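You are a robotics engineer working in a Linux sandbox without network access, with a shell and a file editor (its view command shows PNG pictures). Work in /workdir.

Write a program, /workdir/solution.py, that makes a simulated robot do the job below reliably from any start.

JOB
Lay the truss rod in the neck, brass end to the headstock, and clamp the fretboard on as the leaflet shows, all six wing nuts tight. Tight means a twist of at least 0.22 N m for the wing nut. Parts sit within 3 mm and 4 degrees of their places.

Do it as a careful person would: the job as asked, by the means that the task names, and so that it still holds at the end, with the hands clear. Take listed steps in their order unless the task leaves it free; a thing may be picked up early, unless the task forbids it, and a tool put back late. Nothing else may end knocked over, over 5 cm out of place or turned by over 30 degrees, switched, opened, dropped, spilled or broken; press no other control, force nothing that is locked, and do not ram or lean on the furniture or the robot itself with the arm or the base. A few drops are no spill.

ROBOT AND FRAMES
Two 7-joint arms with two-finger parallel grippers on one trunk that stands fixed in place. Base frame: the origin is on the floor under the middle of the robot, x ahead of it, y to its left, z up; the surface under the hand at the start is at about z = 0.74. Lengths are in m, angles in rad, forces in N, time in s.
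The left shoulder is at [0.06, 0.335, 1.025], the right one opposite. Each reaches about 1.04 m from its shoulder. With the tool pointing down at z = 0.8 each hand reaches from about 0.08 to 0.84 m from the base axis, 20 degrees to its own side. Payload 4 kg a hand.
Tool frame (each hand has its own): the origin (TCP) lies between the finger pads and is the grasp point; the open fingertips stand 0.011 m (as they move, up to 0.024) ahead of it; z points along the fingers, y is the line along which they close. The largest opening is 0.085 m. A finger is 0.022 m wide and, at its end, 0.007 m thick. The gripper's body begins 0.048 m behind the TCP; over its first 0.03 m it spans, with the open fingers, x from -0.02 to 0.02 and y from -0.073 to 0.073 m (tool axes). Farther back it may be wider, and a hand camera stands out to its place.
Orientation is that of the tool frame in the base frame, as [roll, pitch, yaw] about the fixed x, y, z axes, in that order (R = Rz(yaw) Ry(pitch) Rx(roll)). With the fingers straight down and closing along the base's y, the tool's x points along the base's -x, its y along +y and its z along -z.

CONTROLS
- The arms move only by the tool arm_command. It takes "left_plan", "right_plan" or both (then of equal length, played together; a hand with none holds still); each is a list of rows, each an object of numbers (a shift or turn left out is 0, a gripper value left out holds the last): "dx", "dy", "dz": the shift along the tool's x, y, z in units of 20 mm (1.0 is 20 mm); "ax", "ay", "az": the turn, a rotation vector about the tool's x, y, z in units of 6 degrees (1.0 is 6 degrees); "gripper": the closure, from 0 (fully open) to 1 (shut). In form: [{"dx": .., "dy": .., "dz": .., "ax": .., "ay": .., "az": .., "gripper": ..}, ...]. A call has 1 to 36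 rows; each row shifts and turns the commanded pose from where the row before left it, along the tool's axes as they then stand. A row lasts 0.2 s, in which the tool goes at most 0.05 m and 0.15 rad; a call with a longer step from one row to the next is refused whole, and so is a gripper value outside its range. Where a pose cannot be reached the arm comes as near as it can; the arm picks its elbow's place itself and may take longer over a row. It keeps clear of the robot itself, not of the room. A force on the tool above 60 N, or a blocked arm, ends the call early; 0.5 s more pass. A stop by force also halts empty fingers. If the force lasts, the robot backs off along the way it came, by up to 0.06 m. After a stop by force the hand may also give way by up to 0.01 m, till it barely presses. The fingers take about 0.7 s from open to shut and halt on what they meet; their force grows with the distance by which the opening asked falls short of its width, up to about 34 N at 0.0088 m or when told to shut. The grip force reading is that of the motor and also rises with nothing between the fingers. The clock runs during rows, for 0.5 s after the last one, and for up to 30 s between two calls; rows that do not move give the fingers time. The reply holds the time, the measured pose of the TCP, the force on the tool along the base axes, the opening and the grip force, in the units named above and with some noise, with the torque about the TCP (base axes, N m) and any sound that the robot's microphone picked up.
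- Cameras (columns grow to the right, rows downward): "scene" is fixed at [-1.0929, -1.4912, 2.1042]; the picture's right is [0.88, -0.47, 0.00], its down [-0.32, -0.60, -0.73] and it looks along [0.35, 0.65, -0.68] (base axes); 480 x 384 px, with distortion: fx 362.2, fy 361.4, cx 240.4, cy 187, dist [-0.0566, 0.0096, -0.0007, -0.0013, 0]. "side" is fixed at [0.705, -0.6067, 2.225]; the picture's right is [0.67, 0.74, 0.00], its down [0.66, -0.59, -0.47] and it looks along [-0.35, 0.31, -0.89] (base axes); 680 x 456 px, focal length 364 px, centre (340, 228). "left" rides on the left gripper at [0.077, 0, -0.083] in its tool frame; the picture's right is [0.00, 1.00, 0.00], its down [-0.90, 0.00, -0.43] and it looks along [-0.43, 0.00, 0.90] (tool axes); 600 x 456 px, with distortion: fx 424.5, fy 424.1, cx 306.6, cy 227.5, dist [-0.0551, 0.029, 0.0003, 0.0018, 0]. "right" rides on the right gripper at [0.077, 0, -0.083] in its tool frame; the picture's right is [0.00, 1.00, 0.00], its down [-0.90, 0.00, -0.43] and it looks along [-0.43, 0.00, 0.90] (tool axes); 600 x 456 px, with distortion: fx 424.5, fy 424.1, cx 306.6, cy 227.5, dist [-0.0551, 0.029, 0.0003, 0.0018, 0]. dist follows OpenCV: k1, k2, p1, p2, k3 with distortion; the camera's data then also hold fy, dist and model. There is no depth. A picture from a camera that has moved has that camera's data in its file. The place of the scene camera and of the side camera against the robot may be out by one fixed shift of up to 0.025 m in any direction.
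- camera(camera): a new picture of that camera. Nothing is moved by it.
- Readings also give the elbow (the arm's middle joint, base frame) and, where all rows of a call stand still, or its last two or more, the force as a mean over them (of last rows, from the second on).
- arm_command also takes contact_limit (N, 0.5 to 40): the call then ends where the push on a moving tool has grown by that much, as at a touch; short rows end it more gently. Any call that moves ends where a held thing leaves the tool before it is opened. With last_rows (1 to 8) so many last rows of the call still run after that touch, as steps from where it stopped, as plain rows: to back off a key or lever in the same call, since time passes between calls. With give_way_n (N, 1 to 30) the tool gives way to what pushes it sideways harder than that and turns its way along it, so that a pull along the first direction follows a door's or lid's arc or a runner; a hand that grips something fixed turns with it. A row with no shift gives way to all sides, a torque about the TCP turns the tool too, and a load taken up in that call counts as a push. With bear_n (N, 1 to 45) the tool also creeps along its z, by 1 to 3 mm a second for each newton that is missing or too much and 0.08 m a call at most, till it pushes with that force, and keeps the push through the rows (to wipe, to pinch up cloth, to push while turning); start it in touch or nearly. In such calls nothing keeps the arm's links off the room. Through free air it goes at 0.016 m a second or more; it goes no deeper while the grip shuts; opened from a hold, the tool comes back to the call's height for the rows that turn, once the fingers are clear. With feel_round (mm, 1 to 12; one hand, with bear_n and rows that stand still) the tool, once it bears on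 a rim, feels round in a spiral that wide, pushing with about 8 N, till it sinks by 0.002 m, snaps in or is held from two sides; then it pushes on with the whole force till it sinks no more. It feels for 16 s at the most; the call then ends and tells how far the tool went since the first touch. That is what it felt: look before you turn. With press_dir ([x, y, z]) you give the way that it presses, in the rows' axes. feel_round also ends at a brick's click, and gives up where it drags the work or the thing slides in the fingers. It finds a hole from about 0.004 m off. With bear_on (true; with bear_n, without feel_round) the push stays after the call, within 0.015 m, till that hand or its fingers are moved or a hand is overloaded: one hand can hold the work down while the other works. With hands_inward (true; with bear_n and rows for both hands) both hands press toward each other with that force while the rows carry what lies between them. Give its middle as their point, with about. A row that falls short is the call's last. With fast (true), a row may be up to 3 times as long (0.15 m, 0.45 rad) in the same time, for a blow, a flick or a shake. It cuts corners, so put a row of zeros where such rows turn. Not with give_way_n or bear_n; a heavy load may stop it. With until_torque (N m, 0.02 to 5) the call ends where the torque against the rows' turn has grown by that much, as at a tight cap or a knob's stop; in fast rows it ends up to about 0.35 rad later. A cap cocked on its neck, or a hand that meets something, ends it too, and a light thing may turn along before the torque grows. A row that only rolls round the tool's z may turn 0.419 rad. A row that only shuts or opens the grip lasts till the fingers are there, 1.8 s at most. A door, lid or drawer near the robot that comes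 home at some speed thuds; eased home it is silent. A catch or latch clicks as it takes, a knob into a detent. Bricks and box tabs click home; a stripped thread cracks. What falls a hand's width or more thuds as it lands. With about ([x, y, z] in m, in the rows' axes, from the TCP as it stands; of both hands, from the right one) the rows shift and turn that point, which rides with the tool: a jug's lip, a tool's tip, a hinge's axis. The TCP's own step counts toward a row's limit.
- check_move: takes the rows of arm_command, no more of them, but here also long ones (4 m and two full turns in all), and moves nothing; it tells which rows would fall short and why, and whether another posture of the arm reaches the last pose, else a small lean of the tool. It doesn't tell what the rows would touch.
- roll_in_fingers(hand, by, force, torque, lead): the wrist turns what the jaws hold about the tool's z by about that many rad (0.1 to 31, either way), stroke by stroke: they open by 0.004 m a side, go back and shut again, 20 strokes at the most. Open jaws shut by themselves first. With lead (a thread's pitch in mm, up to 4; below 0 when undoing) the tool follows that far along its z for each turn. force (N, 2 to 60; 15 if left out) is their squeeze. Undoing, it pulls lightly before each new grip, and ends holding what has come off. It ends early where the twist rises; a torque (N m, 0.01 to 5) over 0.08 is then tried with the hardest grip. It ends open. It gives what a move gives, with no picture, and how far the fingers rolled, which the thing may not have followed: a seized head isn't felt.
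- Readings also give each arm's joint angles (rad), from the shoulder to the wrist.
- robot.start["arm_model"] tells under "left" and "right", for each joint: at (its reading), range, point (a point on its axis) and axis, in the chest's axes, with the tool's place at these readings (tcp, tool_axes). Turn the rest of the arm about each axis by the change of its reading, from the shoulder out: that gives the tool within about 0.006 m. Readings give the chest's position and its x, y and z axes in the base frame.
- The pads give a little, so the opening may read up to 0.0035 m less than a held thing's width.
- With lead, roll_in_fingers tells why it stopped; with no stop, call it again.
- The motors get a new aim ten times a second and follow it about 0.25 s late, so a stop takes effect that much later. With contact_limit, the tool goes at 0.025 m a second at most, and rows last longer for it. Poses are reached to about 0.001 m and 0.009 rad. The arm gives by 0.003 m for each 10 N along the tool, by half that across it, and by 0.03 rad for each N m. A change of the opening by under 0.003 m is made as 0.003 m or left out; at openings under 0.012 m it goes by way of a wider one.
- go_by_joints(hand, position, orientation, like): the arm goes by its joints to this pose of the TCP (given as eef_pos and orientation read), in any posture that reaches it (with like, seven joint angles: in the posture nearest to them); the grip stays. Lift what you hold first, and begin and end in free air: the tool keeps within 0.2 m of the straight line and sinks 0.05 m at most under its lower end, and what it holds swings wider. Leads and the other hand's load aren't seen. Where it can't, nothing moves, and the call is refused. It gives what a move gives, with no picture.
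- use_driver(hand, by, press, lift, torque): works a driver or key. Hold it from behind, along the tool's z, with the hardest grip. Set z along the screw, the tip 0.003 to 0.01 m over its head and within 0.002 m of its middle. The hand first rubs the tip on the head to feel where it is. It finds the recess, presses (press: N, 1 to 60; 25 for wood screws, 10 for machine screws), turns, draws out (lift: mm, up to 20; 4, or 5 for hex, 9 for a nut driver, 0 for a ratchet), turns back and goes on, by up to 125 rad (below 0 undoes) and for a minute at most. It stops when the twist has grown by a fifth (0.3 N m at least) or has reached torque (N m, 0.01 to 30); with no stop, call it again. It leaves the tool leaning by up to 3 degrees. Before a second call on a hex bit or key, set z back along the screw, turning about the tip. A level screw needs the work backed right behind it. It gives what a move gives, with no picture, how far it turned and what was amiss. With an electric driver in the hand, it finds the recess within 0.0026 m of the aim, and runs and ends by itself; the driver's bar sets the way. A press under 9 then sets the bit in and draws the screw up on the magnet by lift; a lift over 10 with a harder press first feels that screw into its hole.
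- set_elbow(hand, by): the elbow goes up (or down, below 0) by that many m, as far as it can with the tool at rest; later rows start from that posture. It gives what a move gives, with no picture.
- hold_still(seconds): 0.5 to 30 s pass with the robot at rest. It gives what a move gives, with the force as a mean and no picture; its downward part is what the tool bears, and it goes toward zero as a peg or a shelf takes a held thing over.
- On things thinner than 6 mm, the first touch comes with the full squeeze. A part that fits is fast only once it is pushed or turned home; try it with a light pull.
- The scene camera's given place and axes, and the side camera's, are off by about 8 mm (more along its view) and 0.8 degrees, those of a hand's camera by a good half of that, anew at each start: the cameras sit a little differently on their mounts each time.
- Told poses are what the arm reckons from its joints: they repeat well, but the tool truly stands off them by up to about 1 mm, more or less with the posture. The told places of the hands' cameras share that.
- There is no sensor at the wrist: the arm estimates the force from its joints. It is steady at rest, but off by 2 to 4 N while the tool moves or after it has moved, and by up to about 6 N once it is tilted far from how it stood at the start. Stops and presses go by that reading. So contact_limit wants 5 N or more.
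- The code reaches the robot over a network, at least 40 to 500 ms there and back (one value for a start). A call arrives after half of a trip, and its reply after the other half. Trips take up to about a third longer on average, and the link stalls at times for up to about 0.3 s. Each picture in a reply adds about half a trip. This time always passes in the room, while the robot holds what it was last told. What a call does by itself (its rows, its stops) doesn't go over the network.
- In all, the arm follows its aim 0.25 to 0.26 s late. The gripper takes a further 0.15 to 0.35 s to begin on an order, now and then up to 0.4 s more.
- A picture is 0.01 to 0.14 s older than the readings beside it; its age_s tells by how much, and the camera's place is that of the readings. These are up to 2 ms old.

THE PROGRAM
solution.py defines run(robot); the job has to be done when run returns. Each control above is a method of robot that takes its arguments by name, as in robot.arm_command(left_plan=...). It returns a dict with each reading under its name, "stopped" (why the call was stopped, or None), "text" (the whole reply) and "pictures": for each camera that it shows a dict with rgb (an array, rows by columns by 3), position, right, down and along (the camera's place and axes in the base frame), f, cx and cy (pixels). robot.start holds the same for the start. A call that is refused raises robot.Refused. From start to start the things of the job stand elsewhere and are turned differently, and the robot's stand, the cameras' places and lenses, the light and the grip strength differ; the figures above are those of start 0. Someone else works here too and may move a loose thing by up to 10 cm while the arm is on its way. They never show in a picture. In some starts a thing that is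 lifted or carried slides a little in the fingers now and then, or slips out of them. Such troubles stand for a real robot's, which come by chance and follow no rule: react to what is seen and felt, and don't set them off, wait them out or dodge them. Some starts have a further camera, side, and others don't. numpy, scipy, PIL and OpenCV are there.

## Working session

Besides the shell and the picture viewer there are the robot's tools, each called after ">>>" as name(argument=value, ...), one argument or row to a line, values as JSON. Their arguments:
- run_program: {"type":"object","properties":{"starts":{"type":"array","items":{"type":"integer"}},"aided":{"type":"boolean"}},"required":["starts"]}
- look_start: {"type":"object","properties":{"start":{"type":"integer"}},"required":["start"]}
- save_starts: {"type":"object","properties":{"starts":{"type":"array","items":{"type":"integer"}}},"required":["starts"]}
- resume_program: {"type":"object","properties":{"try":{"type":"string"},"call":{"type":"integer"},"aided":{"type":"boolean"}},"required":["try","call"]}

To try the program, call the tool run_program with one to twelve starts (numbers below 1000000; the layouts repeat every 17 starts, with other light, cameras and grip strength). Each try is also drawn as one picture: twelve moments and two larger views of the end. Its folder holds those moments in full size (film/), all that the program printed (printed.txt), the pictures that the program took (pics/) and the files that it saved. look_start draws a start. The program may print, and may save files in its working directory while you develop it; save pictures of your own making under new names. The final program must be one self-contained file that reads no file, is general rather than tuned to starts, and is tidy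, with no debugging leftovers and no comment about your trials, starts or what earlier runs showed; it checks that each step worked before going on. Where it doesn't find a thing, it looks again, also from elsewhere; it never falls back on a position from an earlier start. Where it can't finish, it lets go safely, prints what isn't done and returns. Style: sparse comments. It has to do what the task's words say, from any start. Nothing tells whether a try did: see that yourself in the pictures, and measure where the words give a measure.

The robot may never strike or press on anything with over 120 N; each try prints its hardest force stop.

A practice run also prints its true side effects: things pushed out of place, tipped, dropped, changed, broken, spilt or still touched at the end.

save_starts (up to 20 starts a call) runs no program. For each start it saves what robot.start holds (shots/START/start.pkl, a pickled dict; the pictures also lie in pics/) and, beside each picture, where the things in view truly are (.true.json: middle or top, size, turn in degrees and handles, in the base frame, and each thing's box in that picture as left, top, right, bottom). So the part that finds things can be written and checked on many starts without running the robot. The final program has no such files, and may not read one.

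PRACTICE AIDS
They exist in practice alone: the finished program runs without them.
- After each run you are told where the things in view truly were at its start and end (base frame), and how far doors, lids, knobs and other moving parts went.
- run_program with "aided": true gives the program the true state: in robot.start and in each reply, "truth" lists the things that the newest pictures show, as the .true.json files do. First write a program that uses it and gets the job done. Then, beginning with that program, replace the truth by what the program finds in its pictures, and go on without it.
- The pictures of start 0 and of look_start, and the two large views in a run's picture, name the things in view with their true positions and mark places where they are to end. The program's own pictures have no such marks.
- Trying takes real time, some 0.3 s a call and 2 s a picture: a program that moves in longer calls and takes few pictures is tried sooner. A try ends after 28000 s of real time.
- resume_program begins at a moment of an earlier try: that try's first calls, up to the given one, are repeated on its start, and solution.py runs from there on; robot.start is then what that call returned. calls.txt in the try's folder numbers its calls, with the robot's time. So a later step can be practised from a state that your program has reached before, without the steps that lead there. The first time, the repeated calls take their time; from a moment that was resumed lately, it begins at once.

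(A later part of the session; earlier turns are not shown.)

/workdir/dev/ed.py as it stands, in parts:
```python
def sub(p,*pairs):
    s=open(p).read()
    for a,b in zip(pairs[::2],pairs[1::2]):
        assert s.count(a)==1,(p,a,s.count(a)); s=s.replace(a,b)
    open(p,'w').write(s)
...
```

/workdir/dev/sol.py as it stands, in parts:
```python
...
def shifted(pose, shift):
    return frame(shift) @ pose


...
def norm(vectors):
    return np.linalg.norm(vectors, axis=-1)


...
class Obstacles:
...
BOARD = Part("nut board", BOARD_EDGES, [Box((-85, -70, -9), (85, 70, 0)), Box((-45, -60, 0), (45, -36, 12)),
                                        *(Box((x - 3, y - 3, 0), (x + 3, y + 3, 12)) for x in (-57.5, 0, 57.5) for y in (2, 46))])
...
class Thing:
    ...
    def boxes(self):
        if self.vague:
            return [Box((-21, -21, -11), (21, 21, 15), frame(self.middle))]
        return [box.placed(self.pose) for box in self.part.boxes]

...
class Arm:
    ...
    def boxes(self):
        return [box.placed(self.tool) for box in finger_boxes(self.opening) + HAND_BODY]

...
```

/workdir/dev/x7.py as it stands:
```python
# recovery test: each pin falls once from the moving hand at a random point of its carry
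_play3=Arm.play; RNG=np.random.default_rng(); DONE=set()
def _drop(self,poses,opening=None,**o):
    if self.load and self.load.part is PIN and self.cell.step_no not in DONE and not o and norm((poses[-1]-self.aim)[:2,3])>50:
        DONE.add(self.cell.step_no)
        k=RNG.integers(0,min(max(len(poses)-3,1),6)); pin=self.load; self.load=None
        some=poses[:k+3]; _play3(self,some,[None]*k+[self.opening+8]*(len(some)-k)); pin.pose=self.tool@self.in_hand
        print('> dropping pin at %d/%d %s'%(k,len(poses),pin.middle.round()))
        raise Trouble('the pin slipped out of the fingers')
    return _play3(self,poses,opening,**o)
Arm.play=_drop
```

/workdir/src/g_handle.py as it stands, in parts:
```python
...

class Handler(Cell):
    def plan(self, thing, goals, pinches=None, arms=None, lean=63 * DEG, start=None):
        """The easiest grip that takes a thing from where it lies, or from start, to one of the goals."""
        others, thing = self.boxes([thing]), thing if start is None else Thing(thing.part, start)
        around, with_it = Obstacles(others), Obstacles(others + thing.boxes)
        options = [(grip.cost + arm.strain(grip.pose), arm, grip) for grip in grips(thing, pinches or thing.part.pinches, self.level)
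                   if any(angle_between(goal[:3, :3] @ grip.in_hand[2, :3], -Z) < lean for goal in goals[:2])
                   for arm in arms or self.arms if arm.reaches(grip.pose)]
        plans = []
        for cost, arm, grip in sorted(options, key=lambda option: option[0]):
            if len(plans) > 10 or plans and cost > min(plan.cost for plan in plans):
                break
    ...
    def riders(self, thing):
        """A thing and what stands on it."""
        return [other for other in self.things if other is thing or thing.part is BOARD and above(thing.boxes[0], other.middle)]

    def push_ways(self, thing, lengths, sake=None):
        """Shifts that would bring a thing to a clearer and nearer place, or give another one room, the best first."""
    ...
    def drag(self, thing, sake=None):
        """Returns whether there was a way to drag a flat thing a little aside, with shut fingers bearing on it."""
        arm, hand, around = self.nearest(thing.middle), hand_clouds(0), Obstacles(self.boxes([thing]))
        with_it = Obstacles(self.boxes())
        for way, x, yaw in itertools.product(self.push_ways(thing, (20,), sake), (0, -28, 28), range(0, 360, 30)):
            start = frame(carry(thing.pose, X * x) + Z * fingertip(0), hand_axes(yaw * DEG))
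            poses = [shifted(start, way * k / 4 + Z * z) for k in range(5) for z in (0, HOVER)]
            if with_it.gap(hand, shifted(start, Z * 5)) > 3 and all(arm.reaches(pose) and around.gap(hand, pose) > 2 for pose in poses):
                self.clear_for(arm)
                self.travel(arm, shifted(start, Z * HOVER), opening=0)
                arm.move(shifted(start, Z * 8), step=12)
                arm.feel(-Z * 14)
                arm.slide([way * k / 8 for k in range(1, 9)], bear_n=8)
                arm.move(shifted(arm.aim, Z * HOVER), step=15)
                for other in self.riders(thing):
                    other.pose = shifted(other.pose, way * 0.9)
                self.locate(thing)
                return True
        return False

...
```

```bash
cd /workdir && python3 - <<'E'
import sys; sys.path.insert(0,'dev')
from ed import *
sub('src/g_handle.py',
'''        with_it = Obstacles(self.boxes())
        for way, x, yaw in itertools.product(self.push_ways(thing, (20,), sake), (0, -28, 28), range(0, 360, 30)):
''','''        with_it, stays = Obstacles(self.boxes()), thing.part is BOARD
        ways = [way for way in self.push_ways(thing, (20,), sake) if norm(self.board_shift + way) * stays < 42]
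        for way, x, yaw in itertools.product(ways, (0, -28, 28), range(0, 360, 30)):
''',
'''                for other in self.riders(thing):
                    other.pose = shifted(other.pose, way * 0.9)
''','''                self.board_shift = self.board_shift + way * stays
                for other in self.riders(thing):
                    other.pose = shifted(other.pose, way * 0.9)
''',
'''class Handler(Cell):
''','''class Handler(Cell):
    board_shift = np.zeros(3)

''')
E
cat dev/rec.py dev/go.py; python3 dev/build.py && python3 dev/build.py LAST=3 rec.py x7.py go.py
```

```text
import pickle,base64,time as _time
np.set_printoptions(precision=2,suppress=True,linewidth=200)
import builtins as _b
say=_b.print; SAID=[0]
def print(*a,**k):
    with open('log.txt','a') as f: _b.print(*a,file=f)
    SAID[0]+=str(a[0]).startswith(('Setback','>'))
    if str(a[0]).startswith(('STOPPED','END')) or SAID[0]<16 and str(a[0]).startswith(('Setback','>')): say(*[str(x)[:110] for x in a],'[%d]'%CALLS[0])
def dump(name,views,**kw):
    pickle.dump(dict(views=[dict({k:x for k,x in v.__dict__.items() if k not in('arm','rgb')},png=cv2.imencode('.png',v.rgb)[1],arm=v.arm.name) for v in views],
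      arms={v.arm.name:dict(base=v.arm.base,mount=v.arm.mount,bench_colour=v.arm.bench_colour) for v in views},**kw),open(name+'.pkl','wb'))
CHECK_COUNTS=1; CALLS=[0]; CELL=[None]; PICS=[]
_call,_look,_init=Cell.call,Arm.look,Cell.__init__
def _count(self,control,**a):
    CALLS[0]+=1; r=_call(self,control,**a)
    if r and not (('until_torque' in a or a.get('contact_limit',99)<10) and ('as much as was asked' in str(r) or 'amount asked' in str(r))): print('   [%d] stopped: %s'%(CALLS[0],str(r)[:130]))
    text=self.readings['text']
    if control=='check_move':
        CALLS[0]+=CHECK_COUNTS-1
        if 'short' in text: print('   [%d] vetoed: %s'%(CALLS[0],text[:5]+text[text.find('('):][:100]))
    elif 'sound' in text or 'thud' in text or 'crack' in text: print('>  SOUND',[l[:100] for l in text.split('\n') if 'sound' in l or 'thud' in l or 'crack' in l])
    return r
def _seen(self):
    CALLS[0]+=1; v=_look(self); v.call=CALLS[0]
    dump('v%04d'%CALLS[0],[v],jig=self.cell.jig,things=[(t.part.name,t.pose,t.fitted) for t in self.cell.things],loads={a.name:(a.load.part.name,a.in_hand,a.tool,a.opening) for a in self.cell.arms if a.load})
    return v
Cell.call,Arm.look=_count,_seen
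PARTS={p.name:p for p in globals().values() if isinstance(p,Part)} if False else None
def _parts(): return {p.name:p for p in list(globals().values()) if isinstance(p,Part)}
def _enc(x):
    if isinstance(x,Box): return ('#box',x.half,x.pose)
    if isinstance(x,Thing): return ('#thing',dict(x.__dict__,part=x.part.name))
    if isinstance(x,list): return [_enc(y) for y in x]
    return x
def _dec(x):
    if isinstance(x,list): return [_dec(y) for y in x]
    if isinstance(x,tuple) and len(x) and isinstance(x[0],str):
        if x[0]=='#box': return Box(-x[1],x[1],x[2])
        if x[0]=='#thing':
            t=Thing(_parts()[x[1]['part']],None); t.__dict__.update(dict(x[1],part=t.part)); return t
    return x
def checkpoint(c,name):
    c.call('hold_still',seconds=0.5)
    d=dict(cell={k:_enc(v) for k,v in c.__dict__.items() if k not in('robot','readings','left','right','arms','report','surveys','offered','tried')},calls=CALLS[0],
      arms={a.name:dict({k:v for k,v in a.__dict__.items() if k not in('cell','load')},load=c.things.index(a.load) if a.load else None) for a in c.arms})
    pickle.dump(d,open('ck_%s.pkl'%name,'wb'))
def restore(cls,robot):
    d=pickle.loads(base64.b64decode(STATE)); c=cls.__new__(cls); c.robot=robot; c.readings=dict(robot.start); c.report=''
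    c.__dict__.update({k:_dec(v) for k,v in d['cell'].items()}); CALLS[0]=d['calls']
    for n,a in d['arms'].items():
        arm=Arm.__new__(Arm); arm.moves=3; arm.asked=None; arm.__dict__.update(a); arm.cell=c; arm.load=None if a['load'] is None else c.things[a['load']]; setattr(c,n,arm)
    if len(c.leaflet)==2:
        base=c.leaflet[1].pose@inv(frame((0,-147.5,50))); c.leaflet=[b.placed(base) for b in LEAFLET_BOXES]; c.fixtures[2:4]=c.leaflet
    c.tried=[]; c.offered=None; c.surveys=itertools.cycle(SURVEYS[::-1])
    c.arms=(c.left,c.right); return c
def truth(c,word):
    return [(np.round(np.array(t['centre'])*1000).tolist(),t['yaw'],t['tilt'],t['foot_top_z']) for t in c.readings.get('truth',[]) if word in t['name']]
def desc(p): return '%s yaw %.1f tilt %.1f'%(p[:3,3],heading(p)/DEG,tilt_of(p)/DEG)
_take=Handler.take
def _take2(self,thing,plan):
    g=plan.grip; tg=plan.goal@inv(g.in_hand)
    print('  [%d] take %s %s %s: width %.0f%s open %.0f lean %.0f twist %.1f stretch %.0f cost %.1f -> goal tilt %.0f lean %.0f twist %.1f'%(CALLS[0],thing.part.name,desc(thing.pose),plan.arm.name,g.pinch.width,'' if any(g.pinch is q for q in thing.part.pinches) else ' ROUGH',g.opening,lean_of(g.pose)/DEG,plan.arm.twist(g.pose),plan.arm.stretch(g.pose),plan.cost,tilt_of(plan.goal)/DEG,lean_of(tg)/DEG,plan.arm.twist(tg)),flush=True)
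    _take(self,thing,plan); print('     got width %.1f'%plan.arm.opening)
Handler.take=_take2
Arm.force=property(lambda s:s.reading('ft_force'))
VERBOSE=globals().get('VERBOSE',0)
_play=Arm.play
def _play2(self,poses,opening=None,**o):
    r=_play(self,poses,opening,**o)
    if r=='the arm fell short' or VERBOSE>0:
        print('   [%d] %s rows %d %s -> %s lean %.0f miss %s joints %s F %s'%(CALLS[0],self.name,len(poses),o,self.tool[:3,3],lean_of(self.tool)/DEG,difference(self.tool,poses[-1])*[1,1,1,57,57,57],self.reading('joint angles'),self.force))
    return r
Arm.play=_play2
_attempt=Job.attempt
def _attempt2(self,step,*a,**k):
    name=getattr(step,'func',step).__name__; self.step_no=getattr(self,'step_no',-1)
    if name not in('tighten','set_up') or self.step_no==14: checkpoint(self,'%02d'%self.step_no)
    print('## step',self.step_no,name,'call',CALLS[0],'t=%.0f'%self.readings['t'],flush=True)
    def step2():
        try: step()
        except ValueError:
            import traceback; print(traceback.format_exc()); raise
    r=_attempt(self,step2,*a,**k); self.step_no+=1; return r
Job.attempt=_attempt2
def wrap_method(cls,name,after,before=lambda *a,**k:None):
    f=getattr(cls,name)
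    @functools.wraps(f)
    def g(self,*a,**k):
        b=before(self,*a,**k); r=f(self,*a,**k); after(self,b,r,*a,**k); return r
    setattr(cls,name,g)
LASTFIT=[None]
def _keep(name):
    f=globals()[name]
    def g(*a,**k):
        LASTFIT[0]=f(*a,**k); return LASTFIT[0]
    globals()[name]=g
for _n in('refine','fit_nut','fit_askew','fit_pin'): _keep(_n)
_D=[1,1,1,57,57,57]
wrap_method(Arm,'feel_round',lambda s,b,r,*a,**k:print('   [%d] felt round: moved %s'%(CALLS[0],s.tool[:3,3]-b)),lambda s,*a,**k:s.tool[:3,3])
wrap_method(Cell,'unwind',lambda s,b,r,arm:print('   [%d] unwound %s %s -> %s at %s'%(CALLS[0],arm.name,b,arm.reading('joint angles'),arm.tool[:3,3].round())),lambda s,arm:arm.reading('joint angles'))
wrap_method(Cell,'take_stock',lambda s,b,r,v:print('   [%d] stock'%CALLS[0],' '.join('%s(%.0f,%.0f,%.0f)'%(t.part.name.split()[-1][:4],*t.middle) for t in s.things if not t.fitted)))
wrap_method(Handler,'locate',lambda s,b,r,t:(not r or LASTFIT[0][1]<.7 or norm(t.middle-b)>8) and print('   [%d] locate %s %s share %.2f at %s moved %.1f'%(CALLS[0],t.part.name,r,LASTFIT[0][1],t.middle.round(),norm(t.middle-b))),lambda s,t:t.middle)
wrap_method(Handler,'fit_load',lambda s,b,r,arm,v:print('   [%d] in hand, %d views: share %.2f slid %.1f %s'%(CALLS[0],len(v),r[1],arm.load.part.apart(r[0],arm.load.pose),(difference(inv(arm.tool)@r[0],arm.in_hand)*_D).round(1))))
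wrap_method(Handler,'lower',lambda s,b,r,arm,goal,e:print('   [%d] lowered %s: off %s F %s'%(CALLS[0],r,(arm.load.pose-goal)[:3,3].round(1),arm.force)))
wrap_method(Job,'seated',lambda s,b,r,t,goal,sl:print('   [%d] seated %s %s share %.2f off %.1f %s'%(CALLS[0],t.part.name,r,LASTFIT[0][1],t.part.apart(LASTFIT[0][0],goal),(difference(LASTFIT[0][0],goal)*_D).round(1))))
wrap_method(Job,'stroke',lambda s,b,r,nut,pace:(r or pace<.3) and print('   [%d] stroke: tight %s turned %.2f T %.2f opening %.1f height %.1f'%(CALLS[0],r,(b-nut.pose[2,3])/PITCH*6.28,s.nearest(nut.middle).reading('ft_torque')[2],s.nearest(nut.middle).opening,nut.pose[2,3]-s.jig[2,3]-BAR_TOP)),lambda s,nut,pace:nut.pose[2,3])
wrap_method(Handler,'push_clear',lambda s,b,r,t:print('> push %s %s from %s to %s'%(t.part.name,r,b.round(),t.middle.round())),lambda s,t:t.middle)
wrap_method(Handler,'drag',lambda s,b,r,t,k=None:print('> drag %s %s from %s to %s'%(t.part.name,r,b.round(),t.middle.round())),lambda s,t,k=None:t.middle)
wrap_method(Job,'review',lambda s,b,r,n:print('> review nut: kept %s %s share %.2f'%(n in s.things,desc(n.pose),LASTFIT[0][1])))

wrap_method(Arm,'feel',lambda s,b,r,way,*a,**k:k.get('step')==0.5 and print('     grazed after %.1f F %s'%(r,s.force)))
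LAST=globals().get('LAST',99)
def run(robot):
    import traceback
    try:
        job=restore(Job,robot) if STATE else Job(robot)
        steps=list(job.steps())[getattr(job,'step_no',-1)+1:LAST+1]
        while steps and job.attempt(steps[0][1]): steps.pop(0)
        job.withdraw()
        print('END t=%.0f calls %d'%(job.readings['t'],CALLS[0]), 'NOT DONE %d'%len(steps) if steps else 'done')
    except Exception as e:
        print(traceback.format_exc()); print('STOPPED crash',repr(e))
```

>>> run_program(
  starts=[0,1,2,4,5,8,9,12],
)

```text
start 0: the program ran to its end; ended at 880 s after 488 calls; force stops 0; side effects: none; picture: runs/059_start0/film.png
truly, at the start (base frame, m): blue truss rod middle [0.773, 0.376, 0.745], turned -89.0 degrees; slotted rosewood fretboard middle [0.697, 0.354, 0.76], turned -86.0 degrees; long maple caul middle [0.689, -0.137, 0.752], turned -92.0 degrees; brass locating pin middle [0.604, -0.231, 0.766], turned -88.0 degrees; brass locating pin middle [0.606, -0.287, 0.766], turned -88.0 degrees; red clamp bar middle [0.758, 0.031, 0.746], turned -8.0 degrees; red clamp bar middle [0.759, -0.156, 0.746], turned 0.0 degrees; red clamp bar middle [0.879, -0.212, 0.746], turned 5.0 degrees; wing nut middle [0.433, -0.005, 0.748], turned -54.0 degrees; wing nut middle [0.694, -0.403, 0.748], turned 45.0 degrees; wing nut middle [0.761, -0.27, 0.748], turned 4.0 degrees; wing nut middle [0.545, -0.194, 0.757], turned -39.0 degrees; wing nut middle [0.774, -0.331, 0.748], turned 120.0 degrees; wing nut board middle [0.557, -0.261, 0.75], turned -88.0 degrees; neck clamping jig middle [0.557, 0.19, 0.79], turned -90.0 degrees; short brace middle [0.567, -0.564, 0.745], turned 0.0 degrees
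truly, at the end (base frame, m): blue truss rod middle [0.557, 0.114, 0.783], turned -90.0 degrees; slotted rosewood fretboard middle [0.697, 0.354, 0.76], turned -86.0 degrees; long maple caul middle [0.689, -0.137, 0.752], turned -92.0 degrees; red clamp bar middle [0.758, 0.031, 0.746], turned -8.0 degrees; red clamp bar middle [0.759, -0.156, 0.746], turned 0.0 degrees; red clamp bar middle [0.879, -0.212, 0.746], turned 5.0 degrees; wing nut middle [0.433, -0.005, 0.748], turned -54.0 degrees; wing nut middle [0.694, -0.403, 0.748], turned 45.0 degrees; wing nut middle [0.761, -0.27, 0.748], turned 4.0 degrees; wing nut middle [0.32, -0.107, 0.748], turned -87.0 degrees; wing nut middle [0.774, -0.331, 0.748], turned 120.0 degrees; short tone bar middle [0.432, -0.608, 0.747], turned 2.0 degrees; long tone bar middle [0.442, -0.652, 0.747], turned -1.0 degrees; short brace middle [0.567, -0.564, 0.745], turned 0.0 degrees; red-marked cross brace middle [0.497, -0.698, 0.747], turned 0.0 degrees; hardware board middle [0.562, 0.835, 0.75], turned -90.0 degrees
> dropping pin at 3/8 [ 551. -104.  812.] [103]
Setback: the pin slipped out of the fingers. [103]
> push pin True from [ 573. -152.  755.] to [ 636. -152.  755.] [153]
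> drag nut board True from [ 562. -260.  745.] to [ 563. -277.  746.] [168]
Setback: the pin is not where it was. [177]
> push pin True from [ 592. -154.  742.] to [ 629. -154.  742.] [206]
> push pin False from [ 592. -152.  742.] to [ 592. -152.  742.] [212]
Setback: the pin can't be taken where it lies. [212]
Setback: the pin is not where it was. [279]
Setback: the pin is not where it was. [301]
Setback: the pin is not where it was. [337]
> push pin False from [ 592. -152.  742.] to [ 592. -152.  742.] [361]
Setback: the pin can't be taken where it lies. [361]
Setback: the pin is not where it was. [399]
> push pin False from [ 592. -152.  742.] to [ 592. -152.  742.] [421]
END t=880 calls 488 NOT DONE 1 [488]

start 1: the program ran to its end; ended at 366 s after 239 calls; force stops 0; side effects: none; picture: runs/059_start1/film.png
truly, at the start (base frame, m): blue truss rod middle [0.75, 0.329, 0.745], turned -89.0 degrees; slotted rosewood fretboard middle [0.679, 0.37, 0.76], turned -89.0 degrees; long maple caul middle [0.682, -0.139, 0.752], turned -91.0 degrees; brass locating pin middle [0.58, -0.224, 0.766], turned -86.0 degrees; brass locating pin middle [0.584, -0.28, 0.766], turned -86.0 degrees; red clamp bar middle [0.757, 0.01, 0.746], turned 0.0 degrees; red clamp bar middle [0.773, -0.173, 0.746], turned 179.0 degrees; red clamp bar middle [0.781, -0.378, 0.746], turned 164.0 degrees; wing nut middle [0.587, -0.412, 0.748], turned -131.0 degrees; wing nut middle [0.387, -0.269, 0.748], turned 166.0 degrees; wing nut middle [0.38, -0.386, 0.748], turned -76.0 degrees; wing nut middle [0.516, -0.24, 0.757], turned 133.0 degrees; wing nut middle [0.747, -0.063, 0.75], turned 80.0 degrees; wing nut middle [0.919, -0.142, 0.748], turned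 -78.0 degrees; neck clamping jig middle [0.557, 0.19, 0.79], turned -90.0 degrees; wing nut board middle [0.534, -0.256, 0.75], turned -86.0 degrees
truly, at the end (base frame, m): blue truss rod middle [0.557, 0.114, 0.783], turned -90.0 degrees; slotted rosewood fretboard middle [0.679, 0.37, 0.76], turned -89.0 degrees; long maple caul middle [0.682, -0.139, 0.752], turned -91.0 degrees; brass locating pin middle [0.559, 0.291, 0.79], turned 131.0 degrees; red clamp bar middle [0.757, 0.01, 0.746], turned 0.0 degrees; red clamp bar middle [0.773, -0.173, 0.746], turned 179.0 degrees; red clamp bar middle [0.781, -0.378, 0.746], turned 164.0 degrees; wing nut middle [0.587, -0.412, 0.748], turned -131.0 degrees; wing nut middle [0.387, -0.269, 0.748], turned 166.0 degrees; wing nut middle [0.38, -0.386, 0.748], turned -76.0 degrees; wing nut middle [0.517, -0.241, 0.757], turned 133.0 degrees; wing nut middle [0.747, -0.063, 0.75], turned 80.0 degrees; wing nut middle [0.919, -0.142, 0.748], turned -78.0 degrees; short tone bar middle [0.432, -0.608, 0.747], turned 2.0 degrees; long tone bar middle [0.442, -0.652, 0.747], turned -1.0 degrees; short brace middle [0.567, -0.564, 0.745], turned 0.0 degrees
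> dropping pin at 1/6 [ 555. -130.  811.] [110]
Setback: the pin slipped out of the fingers. [110]
> dropping pin at 2/21 [ 576. -163.  812.] [182]
Setback: the pin slipped out of the fingers. [182]
Setback: the pin does not lie in its place. [230]
END t=366 calls 239 done [239]

start 2: the program ran to its end; ended at 504 s after 249 calls; force stops 0; side effects: none; picture: runs/059_start2/film.png
truly, at the start (base frame, m): blue truss rod middle [0.767, 0.288, 0.745], turned -88.0 degrees; slotted rosewood fretboard middle [0.69, 0.287, 0.76], turned -95.0 degrees; long maple caul middle [0.674, -0.21, 0.752], turned -92.0 degrees; brass locating pin middle [0.6, -0.292, 0.766], turned -90.0 degrees; brass locating pin middle [0.6, -0.348, 0.766], turned -90.0 degrees; red clamp bar middle [0.748, -0.031, 0.746], turned 7.0 degrees; red clamp bar middle [0.9, -0.296, 0.746], turned -169.0 degrees; red clamp bar middle [0.817, -0.347, 0.746], turned -26.0 degrees; wing nut middle [0.502, -0.462, 0.748], turned 50.0 degrees; wing nut middle [0.753, -0.461, 0.748], turned 152.0 degrees; wing nut middle [0.743, -0.194, 0.748], turned 116.0 degrees; wing nut middle [0.666, -0.502, 0.748], turned -155.0 degrees; short brace middle [0.567, -0.614, 0.745], turned 0.0 degrees; wing nut board middle [0.552, -0.32, 0.75], turned -90.0 degrees; neck clamping jig middle [0.557, 0.14, 0.79], turned -90.0 degrees; short brace middle [0.587, -0.658, 0.745], turned 3.0 degrees
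truly, at the end (base frame, m): blue truss rod middle [0.557, 0.064, 0.783], turned -90.0 degrees; slotted rosewood fretboard middle [0.69, 0.287, 0.76], turned -95.0 degrees; long maple caul middle [0.674, -0.21, 0.752], turned -92.0 degrees; brass locating pin middle [0.569, 0.25, 0.792], turned 29.0 degrees; red clamp bar middle [0.748, -0.031, 0.746], turned 7.0 degrees; red clamp bar middle [0.9, -0.296, 0.746], turned -169.0 degrees; red clamp bar middle [0.817, -0.347, 0.746], turned -26.0 degrees; wing nut middle [0.502, -0.462, 0.748], turned 50.0 degrees; wing nut middle [0.416, -0.381, 0.748], turned 71.0 degrees; wing nut middle [0.753, -0.461, 0.748], turned 152.0 degrees; wing nut middle [0.369, -0.216, 0.748], turned -84.0 degrees; short tone bar middle [0.432, -0.658, 0.747], turned 2.0 degrees; long tone bar middle [0.442, -0.702, 0.747], turned -1.0 degrees; short brace middle [0.567, -0.614, 0.745], turned 0.0 degrees; red-marked cross brace middle [0.497, -0.748, 0.747], turned 0.0 degrees; short brace middle [0.607, -0.702, 0.745], turned -2.0 degrees
> dropping pin at 1/7 [ 567. -203.  811.] [105]
Setback: the pin slipped out of the fingers. [105]
> dropping pin at 4/22 [ 577. -159.  812.] [182]
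Setback: the pin slipped out of the fingers. [182]
> drag nut board True from [ 556. -320.  746.] to [ 558. -341.  745.] [218]
END t=504 calls 249 done [249]

start 4: the program ran to its end; ended at 501 s after 261 calls; force stops 0; side effects: none; picture: runs/059_start4/film.png
truly, at the start (base frame, m): blue truss rod middle [0.746, 0.335, 0.745], turned -92.0 degrees; slotted rosewood fretboard middle [0.679, 0.375, 0.76], turned -91.0 degrees; long maple caul middle [0.674, -0.137, 0.752], turned -89.0 degrees; brass locating pin middle [0.6, -0.242, 0.766], turned -90.0 degrees; brass locating pin middle [0.6, -0.298, 0.766], turned -90.0 degrees; red clamp bar middle [0.757, 0.033, 0.746], turned -178.0 degrees; red clamp bar middle [0.892, -0.2, 0.746], turned -130.0 degrees; red clamp bar middle [0.889, -0.343, 0.746], turned -117.0 degrees; wing nut middle [0.598, -0.445, 0.748], turned -92.0 degrees; wing nut middle [0.532, -0.235, 0.757], turned 3.0 degrees; wing nut middle [0.398, -0.244, 0.748], turned -75.0 degrees; wing nut middle [0.464, -0.416, 0.748], turned 0.0 degrees; wing nut middle [0.738, -0.12, 0.748], turned 106.0 degrees; wing nut middle [0.759, -0.193, 0.748], turned 56.0 degrees; neck clamping jig middle [0.557, 0.19, 0.79], turned -90.0 degrees; wing nut board middle [0.552, -0.27, 0.75], turned -90.0 degrees
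truly, at the end (base frame, m): blue truss rod middle [0.557, 0.114, 0.783], turned -90.0 degrees; slotted rosewood fretboard middle [0.679, 0.375, 0.76], turned -91.0 degrees; long maple caul middle [0.674, -0.137, 0.752], turned -89.0 degrees; brass locating pin middle [0.569, 0.3, 0.792], turned 47.0 degrees; red clamp bar middle [0.757, 0.033, 0.746], turned -178.0 degrees; red clamp bar middle [0.892, -0.2, 0.746], turned -130.0 degrees; red clamp bar middle [0.889, -0.343, 0.746], turned -117.0 degrees; wing nut middle [0.598, -0.445, 0.748], turned -92.0 degrees; wing nut middle [0.398, -0.244, 0.748], turned -75.0 degrees; wing nut middle [0.464, -0.416, 0.748], turned 0.0 degrees; short tone bar middle [0.432, -0.608, 0.747], turned 2.0 degrees; long tone bar middle [0.442, -0.652, 0.747], turned -1.0 degrees; red-marked cross brace middle [0.497, -0.698, 0.747], turned 0.0 degrees; short brace middle [0.607, -0.652, 0.745], turned -2.0 degrees; black speed knob middle [0.429, 0.811, 0.747], turned -90.0 degrees; black speed knob middle [0.367, 0.823, 0.747], turned -90.0 degrees
> dropping pin at 4/9 [ 549. -103.  812.] [102]
Setback: the pin slipped out of the fingers. [102]
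> dropping pin at 2/22 [ 586. -178.  811.] [174]
Setback: the pin slipped out of the fingers. [174]
> drag nut board True from [ 556. -270.  745.] to [ 558. -290.  745.] [210]
END t=500 calls 261 done [261]

start 5: the program ran to its end; ended at 760 s after 445 calls; force stops 0; side effects: none; picture: runs/059_start5/film.png
truly, at the start (base frame, m): blue truss rod middle [0.772, 0.327, 0.745], turned -90.0 degrees; slotted rosewood fretboard middle [0.685, 0.388, 0.76], turned -90.0 degrees; long maple caul middle [0.684, -0.15, 0.752], turned -90.0 degrees; brass locating pin middle [0.591, -0.225, 0.766], turned -89.0 degrees; brass locating pin middle [0.592, -0.281, 0.766], turned -89.0 degrees; red clamp bar middle [0.741, 0.006, 0.746], turned -3.0 degrees; red clamp bar middle [0.813, -0.14, 0.746], turned 91.0 degrees; red clamp bar middle [0.888, -0.305, 0.746], turned 143.0 degrees; wing nut middle [0.396, -0.246, 0.748], turned -1.0 degrees; wing nut middle [0.387, -0.072, 0.748], turned 78.0 degrees; wing nut middle [0.337, -0.133, 0.748], turned -15.0 degrees; wing nut middle [0.764, -0.22, 0.748], turned -138.0 degrees; wing nut middle [0.569, -0.417, 0.748], turned -123.0 degrees; wing nut middle [0.75, -0.298, 0.748], turned -122.0 degrees; neck clamping jig middle [0.557, 0.19, 0.79], turned -90.0 degrees; wing nut board middle [0.544, -0.254, 0.75], turned -89.0 degrees
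truly, at the end (base frame, m): blue truss rod middle [0.557, 0.114, 0.783], turned -90.0 degrees; slotted rosewood fretboard middle [0.685, 0.388, 0.76], turned -90.0 degrees; long maple caul middle [0.684, -0.15, 0.752], turned -90.0 degrees; red clamp bar middle [0.741, 0.006, 0.746], turned -3.0 degrees; red clamp bar middle [0.813, -0.14, 0.746], turned 91.0 degrees; red clamp bar middle [0.888, -0.305, 0.746], turned 143.0 degrees; wing nut middle [0.396, -0.246, 0.748], turned -1.0 degrees; wing nut middle [0.337, -0.133, 0.748], turned -15.0 degrees; wing nut middle [0.569, -0.417, 0.748], turned -123.0 degrees; short tone bar middle [0.432, -0.608, 0.747], turned 2.0 degrees; long tone bar middle [0.442, -0.652, 0.747], turned -1.0 degrees; short brace middle [0.567, -0.564, 0.745], turned 0.0 degrees; red-marked cross brace middle [0.497, -0.698, 0.747], turned 0.0 degrees; black speed knob middle [0.429, 0.811, 0.747], turned -90.0 degrees; knurled thumb bolt middle [0.617, 0.775, 0.762], turned -90.0 degrees; black speed knob middle [0.367, 0.823, 0.747], turned -90.0 degrees
> dropping pin at 1/6 [ 557. -129.  811.] [102]
Setback: the pin slipped out of the fingers. [102]
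Setback: the pin is not where it was. [144]
Setback: the pin is not where it was. [195]
Setback: the pin is not where it was. [234]
Setback: the pin is not where it was. [261]
Setback: the pin is not where it was. [300]
Setback: the pin is not where it was. [327]
Setback: the pin is not where it was. [366]
Setback: the pin is not where it was. [393]
> dropping pin at 5/20 [ 525. -102.  882.] [441]
Setback: the pin slipped out of the fingers. [441]
END t=760 calls 445 NOT DONE 1 [445]

start 8: the program ran to its end; ended at 555 s after 313 calls; force stops 0; side effects: none; picture: runs/059_start8/film.png
truly, at the start (base frame, m): blue truss rod middle [0.749, 0.447, 0.745], turned -92.0 degrees; slotted rosewood fretboard middle [0.678, 0.454, 0.76], turned -89.0 degrees; long maple caul middle [0.676, -0.084, 0.752], turned -87.0 degrees; brass locating pin middle [0.592, -0.127, 0.766], turned -88.0 degrees; brass locating pin middle [0.594, -0.182, 0.766], turned -88.0 degrees; red clamp bar middle [0.752, 0.149, 0.746], turned 8.0 degrees; red clamp bar middle [0.878, -0.162, 0.746], turned 103.0 degrees; red clamp bar middle [0.9, -0.238, 0.746], turned 103.0 degrees; wing nut middle [0.809, -0.071, 0.748], turned 148.0 degrees; wing nut middle [0.308, -0.003, 0.748], turned -99.0 degrees; wing nut middle [0.358, 0.126, 0.748], turned -31.0 degrees; wing nut middle [0.47, -0.25, 0.748], turned 13.0 degrees; wing nut middle [0.6, -0.3, 0.748], turned -133.0 degrees; wing nut middle [0.75, -0.221, 0.748], turned 65.0 degrees; neck clamping jig middle [0.557, 0.29, 0.79], turned -90.0 degrees; wing nut board middle [0.545, -0.156, 0.75], turned -88.0 degrees
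truly, at the end (base frame, m): 
> dropping pin at 1/6 [559. -31. 811.] [110]
Setback: the pin slipped out of the fingers. [110]
Setback: the pin slipped out of the fingers. [156]
Setback: the pin slipped out of the fingers. [189]
> dropping pin at 3/10 [458. -21. 829.] [260]
Setback: the pin slipped out of the fingers. [260]
END t=555 calls 313 done [313]

start 9: the program ran to its end; ended at 384 s after 236 calls; force stops 0; side effects: none; picture: runs/059_start9/film.png
truly, at the start (base frame, m): blue truss rod middle [0.752, 0.134, 0.745], turned -88.0 degrees; slotted rosewood fretboard middle [0.683, 0.141, 0.76], turned -92.0 degrees; long maple caul middle [0.685, -0.334, 0.752], turned -90.0 degrees; brass locating pin middle [0.6, -0.442, 0.766], turned -90.0 degrees; brass locating pin middle [0.6, -0.498, 0.766], turned -90.0 degrees; red clamp bar middle [0.751, -0.197, 0.746], turned 1.0 degrees; red clamp bar middle [0.769, -0.392, 0.746], turned 9.0 degrees; red clamp bar middle [0.918, -0.472, 0.746], turned 164.0 degrees; wing nut middle [0.722, -0.615, 0.748], turned 27.0 degrees; wing nut middle [0.487, -0.375, 0.75], turned -177.0 degrees; wing nut middle [0.571, -0.481, 0.757], turned -62.0 degrees; wing nut middle [0.557, -0.596, 0.748], turned 17.0 degrees; wing nut middle [0.851, -0.572, 0.748], turned 87.0 degrees; wing nut middle [0.445, -0.602, 0.748], turned 69.0 degrees; neck clamping jig middle [0.557, -0.01, 0.79], turned -90.0 degrees; wing nut board middle [0.552, -0.47, 0.75], turned -90.0 degrees
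truly, at the end (base frame, m): blue truss rod middle [0.557, -0.086, 0.783], turned -90.0 degrees; slotted rosewood fretboard middle [0.683, 0.141, 0.76], turned -92.0 degrees; long maple caul middle [0.685, -0.334, 0.752], turned -90.0 degrees; brass locating pin middle [0.569, 0.1, 0.792], turned -44.0 degrees; red clamp bar middle [0.751, -0.197, 0.746], turned 1.0 degrees; red clamp bar middle [0.769, -0.392, 0.746], turned 9.0 degrees; red clamp bar middle [0.918, -0.472, 0.746], turned 164.0 degrees; wing nut middle [0.487, -0.375, 0.75], turned -177.0 degrees; wing nut middle [0.571, -0.481, 0.757], turned -62.0 degrees; wing nut middle [0.445, -0.602, 0.748], turned 69.0 degrees; wing nut board middle [0.552, -0.47, 0.75], turned -90.0 degrees; hardware board middle [0.562, 0.635, 0.75], turned -90.0 degrees; short tone bar middle [0.432, -0.808, 0.747], turned 2.0 degrees; long tone bar middle [0.442, -0.852, 0.747], turned -1.0 degrees; short brace middle [0.587, -0.808, 0.745], turned 3.0 degrees; red-marked cross brace middle [0.497, -0.898, 0.747], turned 0.0 degrees
> dropping pin at 5/9 [ 545. -290.  813.] [106]
Setback: the pin slipped out of the fingers. [106]
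> dropping pin at 3/22 [ 579. -347.  813.] [184]
Setback: the pin slipped out of the fingers. [184]
END t=384 calls 236 done [236]

start 12: the program ran to its end; ended at 1048 s after 558 calls; force stops 0; side effects: none; picture: runs/059_start12/film.png
truly, at the start (base frame, m): blue truss rod middle [0.765, 0.197, 0.745], turned -90.0 degrees; slotted rosewood fretboard middle [0.702, 0.203, 0.76], turned -87.0 degrees; long maple caul middle [0.68, -0.351, 0.752], turned -89.0 degrees; brass locating pin middle [0.594, -0.373, 0.766], turned -88.0 degrees; brass locating pin middle [0.596, -0.429, 0.766], turned -88.0 degrees; red clamp bar middle [0.741, -0.134, 0.746], turned 179.0 degrees; red clamp bar middle [0.896, -0.381, 0.746], turned -50.0 degrees; red clamp bar middle [0.749, -0.464, 0.746], turned 4.0 degrees; wing nut middle [0.422, -0.346, 0.748], turned 79.0 degrees; wing nut middle [0.902, -0.468, 0.748], turned 89.0 degrees; wing nut middle [0.554, -0.567, 0.748], turned -87.0 degrees; wing nut middle [0.344, -0.082, 0.748], turned -97.0 degrees; wing nut middle [0.757, -0.354, 0.748], turned 0.0 degrees; wing nut board middle [0.547, -0.402, 0.75], turned -88.0 degrees; neck clamping jig middle [0.557, 0.04, 0.79], turned -90.0 degrees; short brace middle [0.567, -0.714, 0.745], turned 0.0 degrees
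truly, at the end (base frame, m): blue truss rod middle [0.557, -0.036, 0.783], turned -90.0 degrees; slotted rosewood fretboard middle [0.702, 0.203, 0.76], turned -87.0 degrees; long maple caul middle [0.68, -0.351, 0.752], turned -89.0 degrees; brass locating pin middle [0.593, -0.408, 0.776], turned -75.0 degrees; red clamp bar middle [0.741, -0.134, 0.746], turned 179.0 degrees; red clamp bar middle [0.896, -0.381, 0.746], turned -50.0 degrees; red clamp bar middle [0.749, -0.464, 0.746], turned 4.0 degrees; wing nut middle [0.294, -0.401, 0.748], turned -145.0 degrees; wing nut middle [0.422, -0.346, 0.748], turned 79.0 degrees; wing nut middle [0.554, -0.567, 0.748], turned -87.0 degrees; black speed knob middle [0.429, 0.661, 0.747], turned -90.0 degrees; black speed knob middle [0.367, 0.673, 0.747], turned -90.0 degrees; knurled switch nut middle [0.542, 0.68, 0.76], turned -90.0 degrees; black speed knob middle [0.429, 0.723, 0.747], turned -90.0 degrees; black speed knob middle [0.367, 0.735, 0.747], turned -90.0 degrees; hardware board middle [0.562, 0.685, 0.75], turned -90.0 degrees
> dropping pin at 2/6 [ 549. -253.  812.] [108]
Setback: the pin slipped out of the fingers. [108]
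Setback: the right hand was stopped on its way: the arm fell short. [176]
> dropping pin at 1/21 [ 585. -345.  812.] [241]
Setback: the pin slipped out of the fingers. [241]
Setback: the pin does not go down. [316]
Setback: the right hand was stopped on its way: the arm fell short. [375]
Setback: the pin is not where it was. [420]
Setback: the pin is not where it was. [449]
Setback: the pin is not where it was. [488]
Setback: the pin is not where it was. [515]
Setback: the pin is not where it was. [554]
END t=1048 calls 558 NOT DONE 1 [558]
```

```bash
cd /workdir && for s in 12 8; do echo "=== $s"; sed -n '/## step 1/,$p' runs/059_start$s/log.txt | cut -c1-230 | grep -v "stock" | head -70; done
```

```text
=== 12
## step 1 put call 94 t=149
  [100] take pin [ 593.4  -372.35  780.14] yaw 91.6 tilt 0.0 right: width 5 open 17 lean 0 twist 0.1 stretch 540 cost 0.5 -> goal tilt 0 lean 0 twist 0.1
     got width 4.7
> dropping pin at 2/6 [ 549. -253.  812.]
Setback: the pin slipped out of the fingers.
   [113] seated pin False share 0.06 off 0.2 [-0.   0.2 -0.1  0.   0.   0. ]
   [147] locate pin True share 0.74 at [ 567. -298.  768.] moved 66.0
  [147] take pin [ 566.54 -283.4   767.5 ] yaw 92.2 tilt 90.0 right: width 5 open 17 lean 40 twist -1.2 stretch 546 cost 2.4 -> goal tilt 180 lean 50 twist 1.7
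     grazed after 6.2 F [0.3 2.2 1. ]
     got width 4.7
   [157] in hand, 1 views: share 0.38 slid 0.6 [-0.2 -0.  -0.2  0.  -1.7 -0. ]
   [160] in hand, 2 views: share 0.88 slid 2.2 [ 0.3 -0.4 -1.9  0.1 -2.8 -0. ]
   [164] felt round: moved [-0.6 -0.   0. ]
   [165] stopped: stopped in row 2 (right hand): it sank and bears again, or is held from two sides; the commanded pose is now the measured one
   [165] felt round: moved [1.7 1.7 0.5]
   [165] lowered False: off [0.9 1.6 4. ] F [-0.9  2.3  0.5]
   [167] in hand, 1 views: share 0.70 slid 3.0 [ 1.  -0.  -2.6  0.  -3.6  0. ]
   [170] in hand, 2 views: share 0.84 slid 1.7 [-0.  -0.  -1.6  0.  -4.4  0. ]
   [174] felt round: moved [ 0.  -0.5 -0.1]
   [175] felt round: moved [1.6 1.8 0.1]
   [175] lowered False: off [1.3 2.4 5.4] F [-3.2 10.1  8.6]
   [176] right rows 6 {} -> [ 541.92 -264.64  821.52] lean 56 miss [ 2.2  -6.25 -4.53 -0.91 -0.05 -0.58] joints [-0.75  1.   -0.51  1.83 -0.86  0.75  2.47] F [1.  2.5 0. ]
Setback: the right hand was stopped on its way: the arm fell short.
  [208] take pin [ 565.86 -281.79  767.33] yaw -75.8 tilt 90.1 right: width 5 open 17 lean 40 twist 1.9 stretch 545 cost 2.4 -> goal tilt 180 lean 50 twist -1.2
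     grazed after 5.8 F [0.  1.8 0.8]
     got width 4.7
   [218] in hand, 1 views: share 0.75 slid 1.0 [-1.  -0.   0.2  0.  -2.4 -0. ]
   [221] lowered True: off [0.  0.7 1.1] F [0.4 3.6 5.5]
   [226] seated pin True share 0.94 off 0.2 [-0.1 -0.1 -0.2  0.  -0.  -0. ]
## step 2 put call 227 t=423
  [233] take pin [ 594.95 -428.07  780.27] yaw 91.6 tilt 0.0 right: width 5 open 17 lean 0 twist -0.1 stretch 548 cost 0.9 -> goal tilt 0 lean 0 twist 0.0
     got width 4.7
> dropping pin at 1/21 [ 585. -345.  812.]
Setback: the pin slipped out of the fingers.
   [248] seated pin False share 0.12 off 1.7 [-0.5  0.1  1.7  0.   0.  -0. ]
   [280] locate pin True share 0.85 at [ 591. -410.  775.] moved 75.4
  [280] take pin [ 591.41 -409.9   789.87] yaw 0.0 tilt 0.0 right: width 5 open 17 lean 0 twist 0.1 stretch 543 cost 0.9 -> goal tilt 0 lean 0 twist 0.0
     grazed after 6.2 F [-0.2  0.7  0.3]
     got width 4.7
   [290] in hand, 1 views: share 0.60 slid 0.4 [ 0.2  0.  -0.1  0.  -1.2  0. ]
   [294] felt round: moved [-0.1 -0.5 -0. ]
   [295] felt round: moved [-1.7 -1.  -0.1]
   [295] lowered False: off [-1.9 -2.8  3.3] F [-0.8 -2.9  9.1]
   [297] in hand, 1 views: share 0.50 slid 3.3 [ 0.1 -0.  -0.8 -0.   5.7 -0. ]
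   [300] in hand, 2 views: share 0.35 slid 0.4 [-0.5 -0.2  0.  -0.   0.6 -0. ]
   [304] felt round: moved [-1.6  0.8 -0.6]
   [305] felt round: moved [-0.   0.6 -0.2]
   [305] lowered False: off [-0.9  2.5  3.2] F [-2.2 -1.   7.1]
   [307] in hand, 1 views: share 0.50 slid 3.2 [-1.8 -0.  -2.6 -0.   0.3  0. ]
   [310] in hand, 2 views: share 0.50 slid 6.5 [ 1.7 -0.1 -6.1 -0.  -1.9 -0. ]
   [314] felt round: moved [-0.7 -0.5 -0.1]
   [315] felt round: moved [-0.7  1.8  0.1]
   [315] lowered False: off [-1.4  1.5  9.7] F [-1.7  0.7  6.4]
Setback: the pin does not go down.
   [325] lowered True: off [ 0.2 -0.2 -0.3] F [-0.2  0.3  2.3]
  [349] take pin [ 591.66 -407.82  789.86] yaw 0.0 tilt 0.3 right: width 5 open 17 lean 0 twist 0.1 stretch 543 cost 0.9 -> goal tilt 0 lean 0 twist 0.0
     grazed after 6.6 F [-0.4  0.7  0.2]
     got width 4.7
   [359] in hand, 1 views: share 0.50 slid 0.4 [ 0.4 -0.   0.2 -0.  -0.1 -0. ]
   [363] stopped: stopped in row 2 (right hand): it sank and bears again, or is held from two sides; the commanded pose is now the measured one
   [363] felt round: moved [-0.9 -0.5  0.3]
   [364] stopped: stopped in row 2 (right hand): it sank and bears again, or is held from two sides; the commanded pose is now the measured one
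   [364] felt round: moved [-1.7 -2.1 -0. ]
   [364] lowered False: off [-2.6 -3.6  3. ] F [-2.6 -2.5  1.7]
   [366] in hand, 1 views: share 0.40 slid 3.1 [-1.6 -0.   0.3  0.   8.9 -0. ]
   [369] in hand, 2 views: share 0.92 slid 3.3 [-1.2 -0.1  0.2 -0.   8.5  0. ]
   [373] stopped: stopped in row 2 (right hand): it sank and bears again, or is held from two sides; the commanded pose is now the measured one
   [373] felt round: moved [-1.8 -1.4 -6.5]
   [374] stopped: stopped in row 2 (right hand): it sank and bears again, or is held from two sides; the commanded pose is now the measured one
   [374] felt round: moved [-0.3 -1.  -0.3]
=== 8
## step 1 put call 94 t=158
  [102] take pin [ 591.42 -126.34  780.78] yaw 92.3 tilt 0.0 right: width 5 open 17 lean 0 twist -0.1 stretch 576 cost 0.6 -> goal tilt 0 lean 0 twist -0.1
     got width 4.9
> dropping pin at 1/6 [559. -31. 811.]
Setback: the pin slipped out of the fingers.
   [117] seated pin False share 0.00 off 0.0 [ 0.  0. -0.  0. -0. -0.]
   [149] locate pin True share 0.99 at [582. -80. 751.] moved 81.0
  [149] take pin [581.38 -64.96 750.9 ] yaw 90.6 tilt 90.0 right: width 5 open 17 lean 40 twist 1.5 stretch 525 cost 2.4 -> goal tilt 180 lean 50 twist -1.2
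     grazed after 1.4 F [-0.6 -2.4  2. ]
   [156] stopped: stopped in row 5 (right hand): the held thing left the tool; the commanded pose is now the measured one
Setback: the pin slipped out of the fingers.
   [180] locate pin True share 0.95 at [580. -94. 751.] moved 47.2
  [180] take pin [580.78 -79.27 750.8 ] yaw 87.3 tilt 90.0 left: width 5 open 17 lean 40 twist 1.2 stretch 571 cost 2.3 -> goal tilt 0 lean 50 twist 1.1
     grazed after -0.0 F [-1.1 -2.   1.2]
   [189] stopped: stopped in row 5 (left hand): the held thing left the tool; the commanded pose is now the measured one
Setback: the pin slipped out of the fingers.
  [223] take pin [ 593.19 -182.51  780.68] yaw 92.3 tilt 0.0 right: width 5 open 17 lean 0 twist 0.0 stretch 559 cost 0.6 -> goal tilt 0 lean 0 twist -0.1
     got width 4.9
   [232] in hand, 1 views: share 0.60 slid 0.6 [-0.1 -0.1 -0.1 -0.  -1.   0. ]
   [235] lowered True: off [ 0.4  0.  -0.6] F [-1.7 -0.3  4. ]
   [242] seated pin True share 0.92 off 0.4 [-0.  -0.1 -0.4 -0.  -0.  -0. ]
## step 2 put call 243 t=418
   [251] locate pin True share 0.94 at [581. -82. 751.] moved 46.6
  [251] take pin [581.15 -67.24 750.6 ] yaw 90.1 tilt 90.0 right: width 5 open 17 lean 0 twist 1.1 stretch 582 cost 0.6 -> goal tilt 90 lean 0 twist 0.3
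     grazed after 1.1 F [ 0.3 -1.4  1.3]
     got width 4.9
> dropping pin at 3/10 [458. -21. 829.]
Setback: the pin slipped out of the fingers.
   [284] locate pin True share 0.92 at [506. -45. 768.] moved 81.0
  [284] take pin [509.03 -30.51 768.  ] yaw 76.7 tilt 90.0 left: width 5 open 17 lean 40 twist 0.8 stretch 712 cost 2.6 -> goal tilt 180 lean 50 twist 1.4
     grazed after 4.4 F [-1.1  0.7  1.9]
     got width 4.9
   [296] in hand, 1 views: share 0.33 slid 0.9 [-0.1  0.   0.  -0.   1.6  0. ]
   [299] in hand, 2 views: share 0.86 slid 1.8 [-1.5  0.3 -0.5 -0.  -1.7 -0. ]
   [302] lowered True: off [0.2 0.1 0. ] F [-3.4 -3.2  1.8]
   [309] seated pin True share 0.85 off 0.3 [ 0.1  0.   0.3  0.   0.  -0. ]
END t=555 calls 313 done
```

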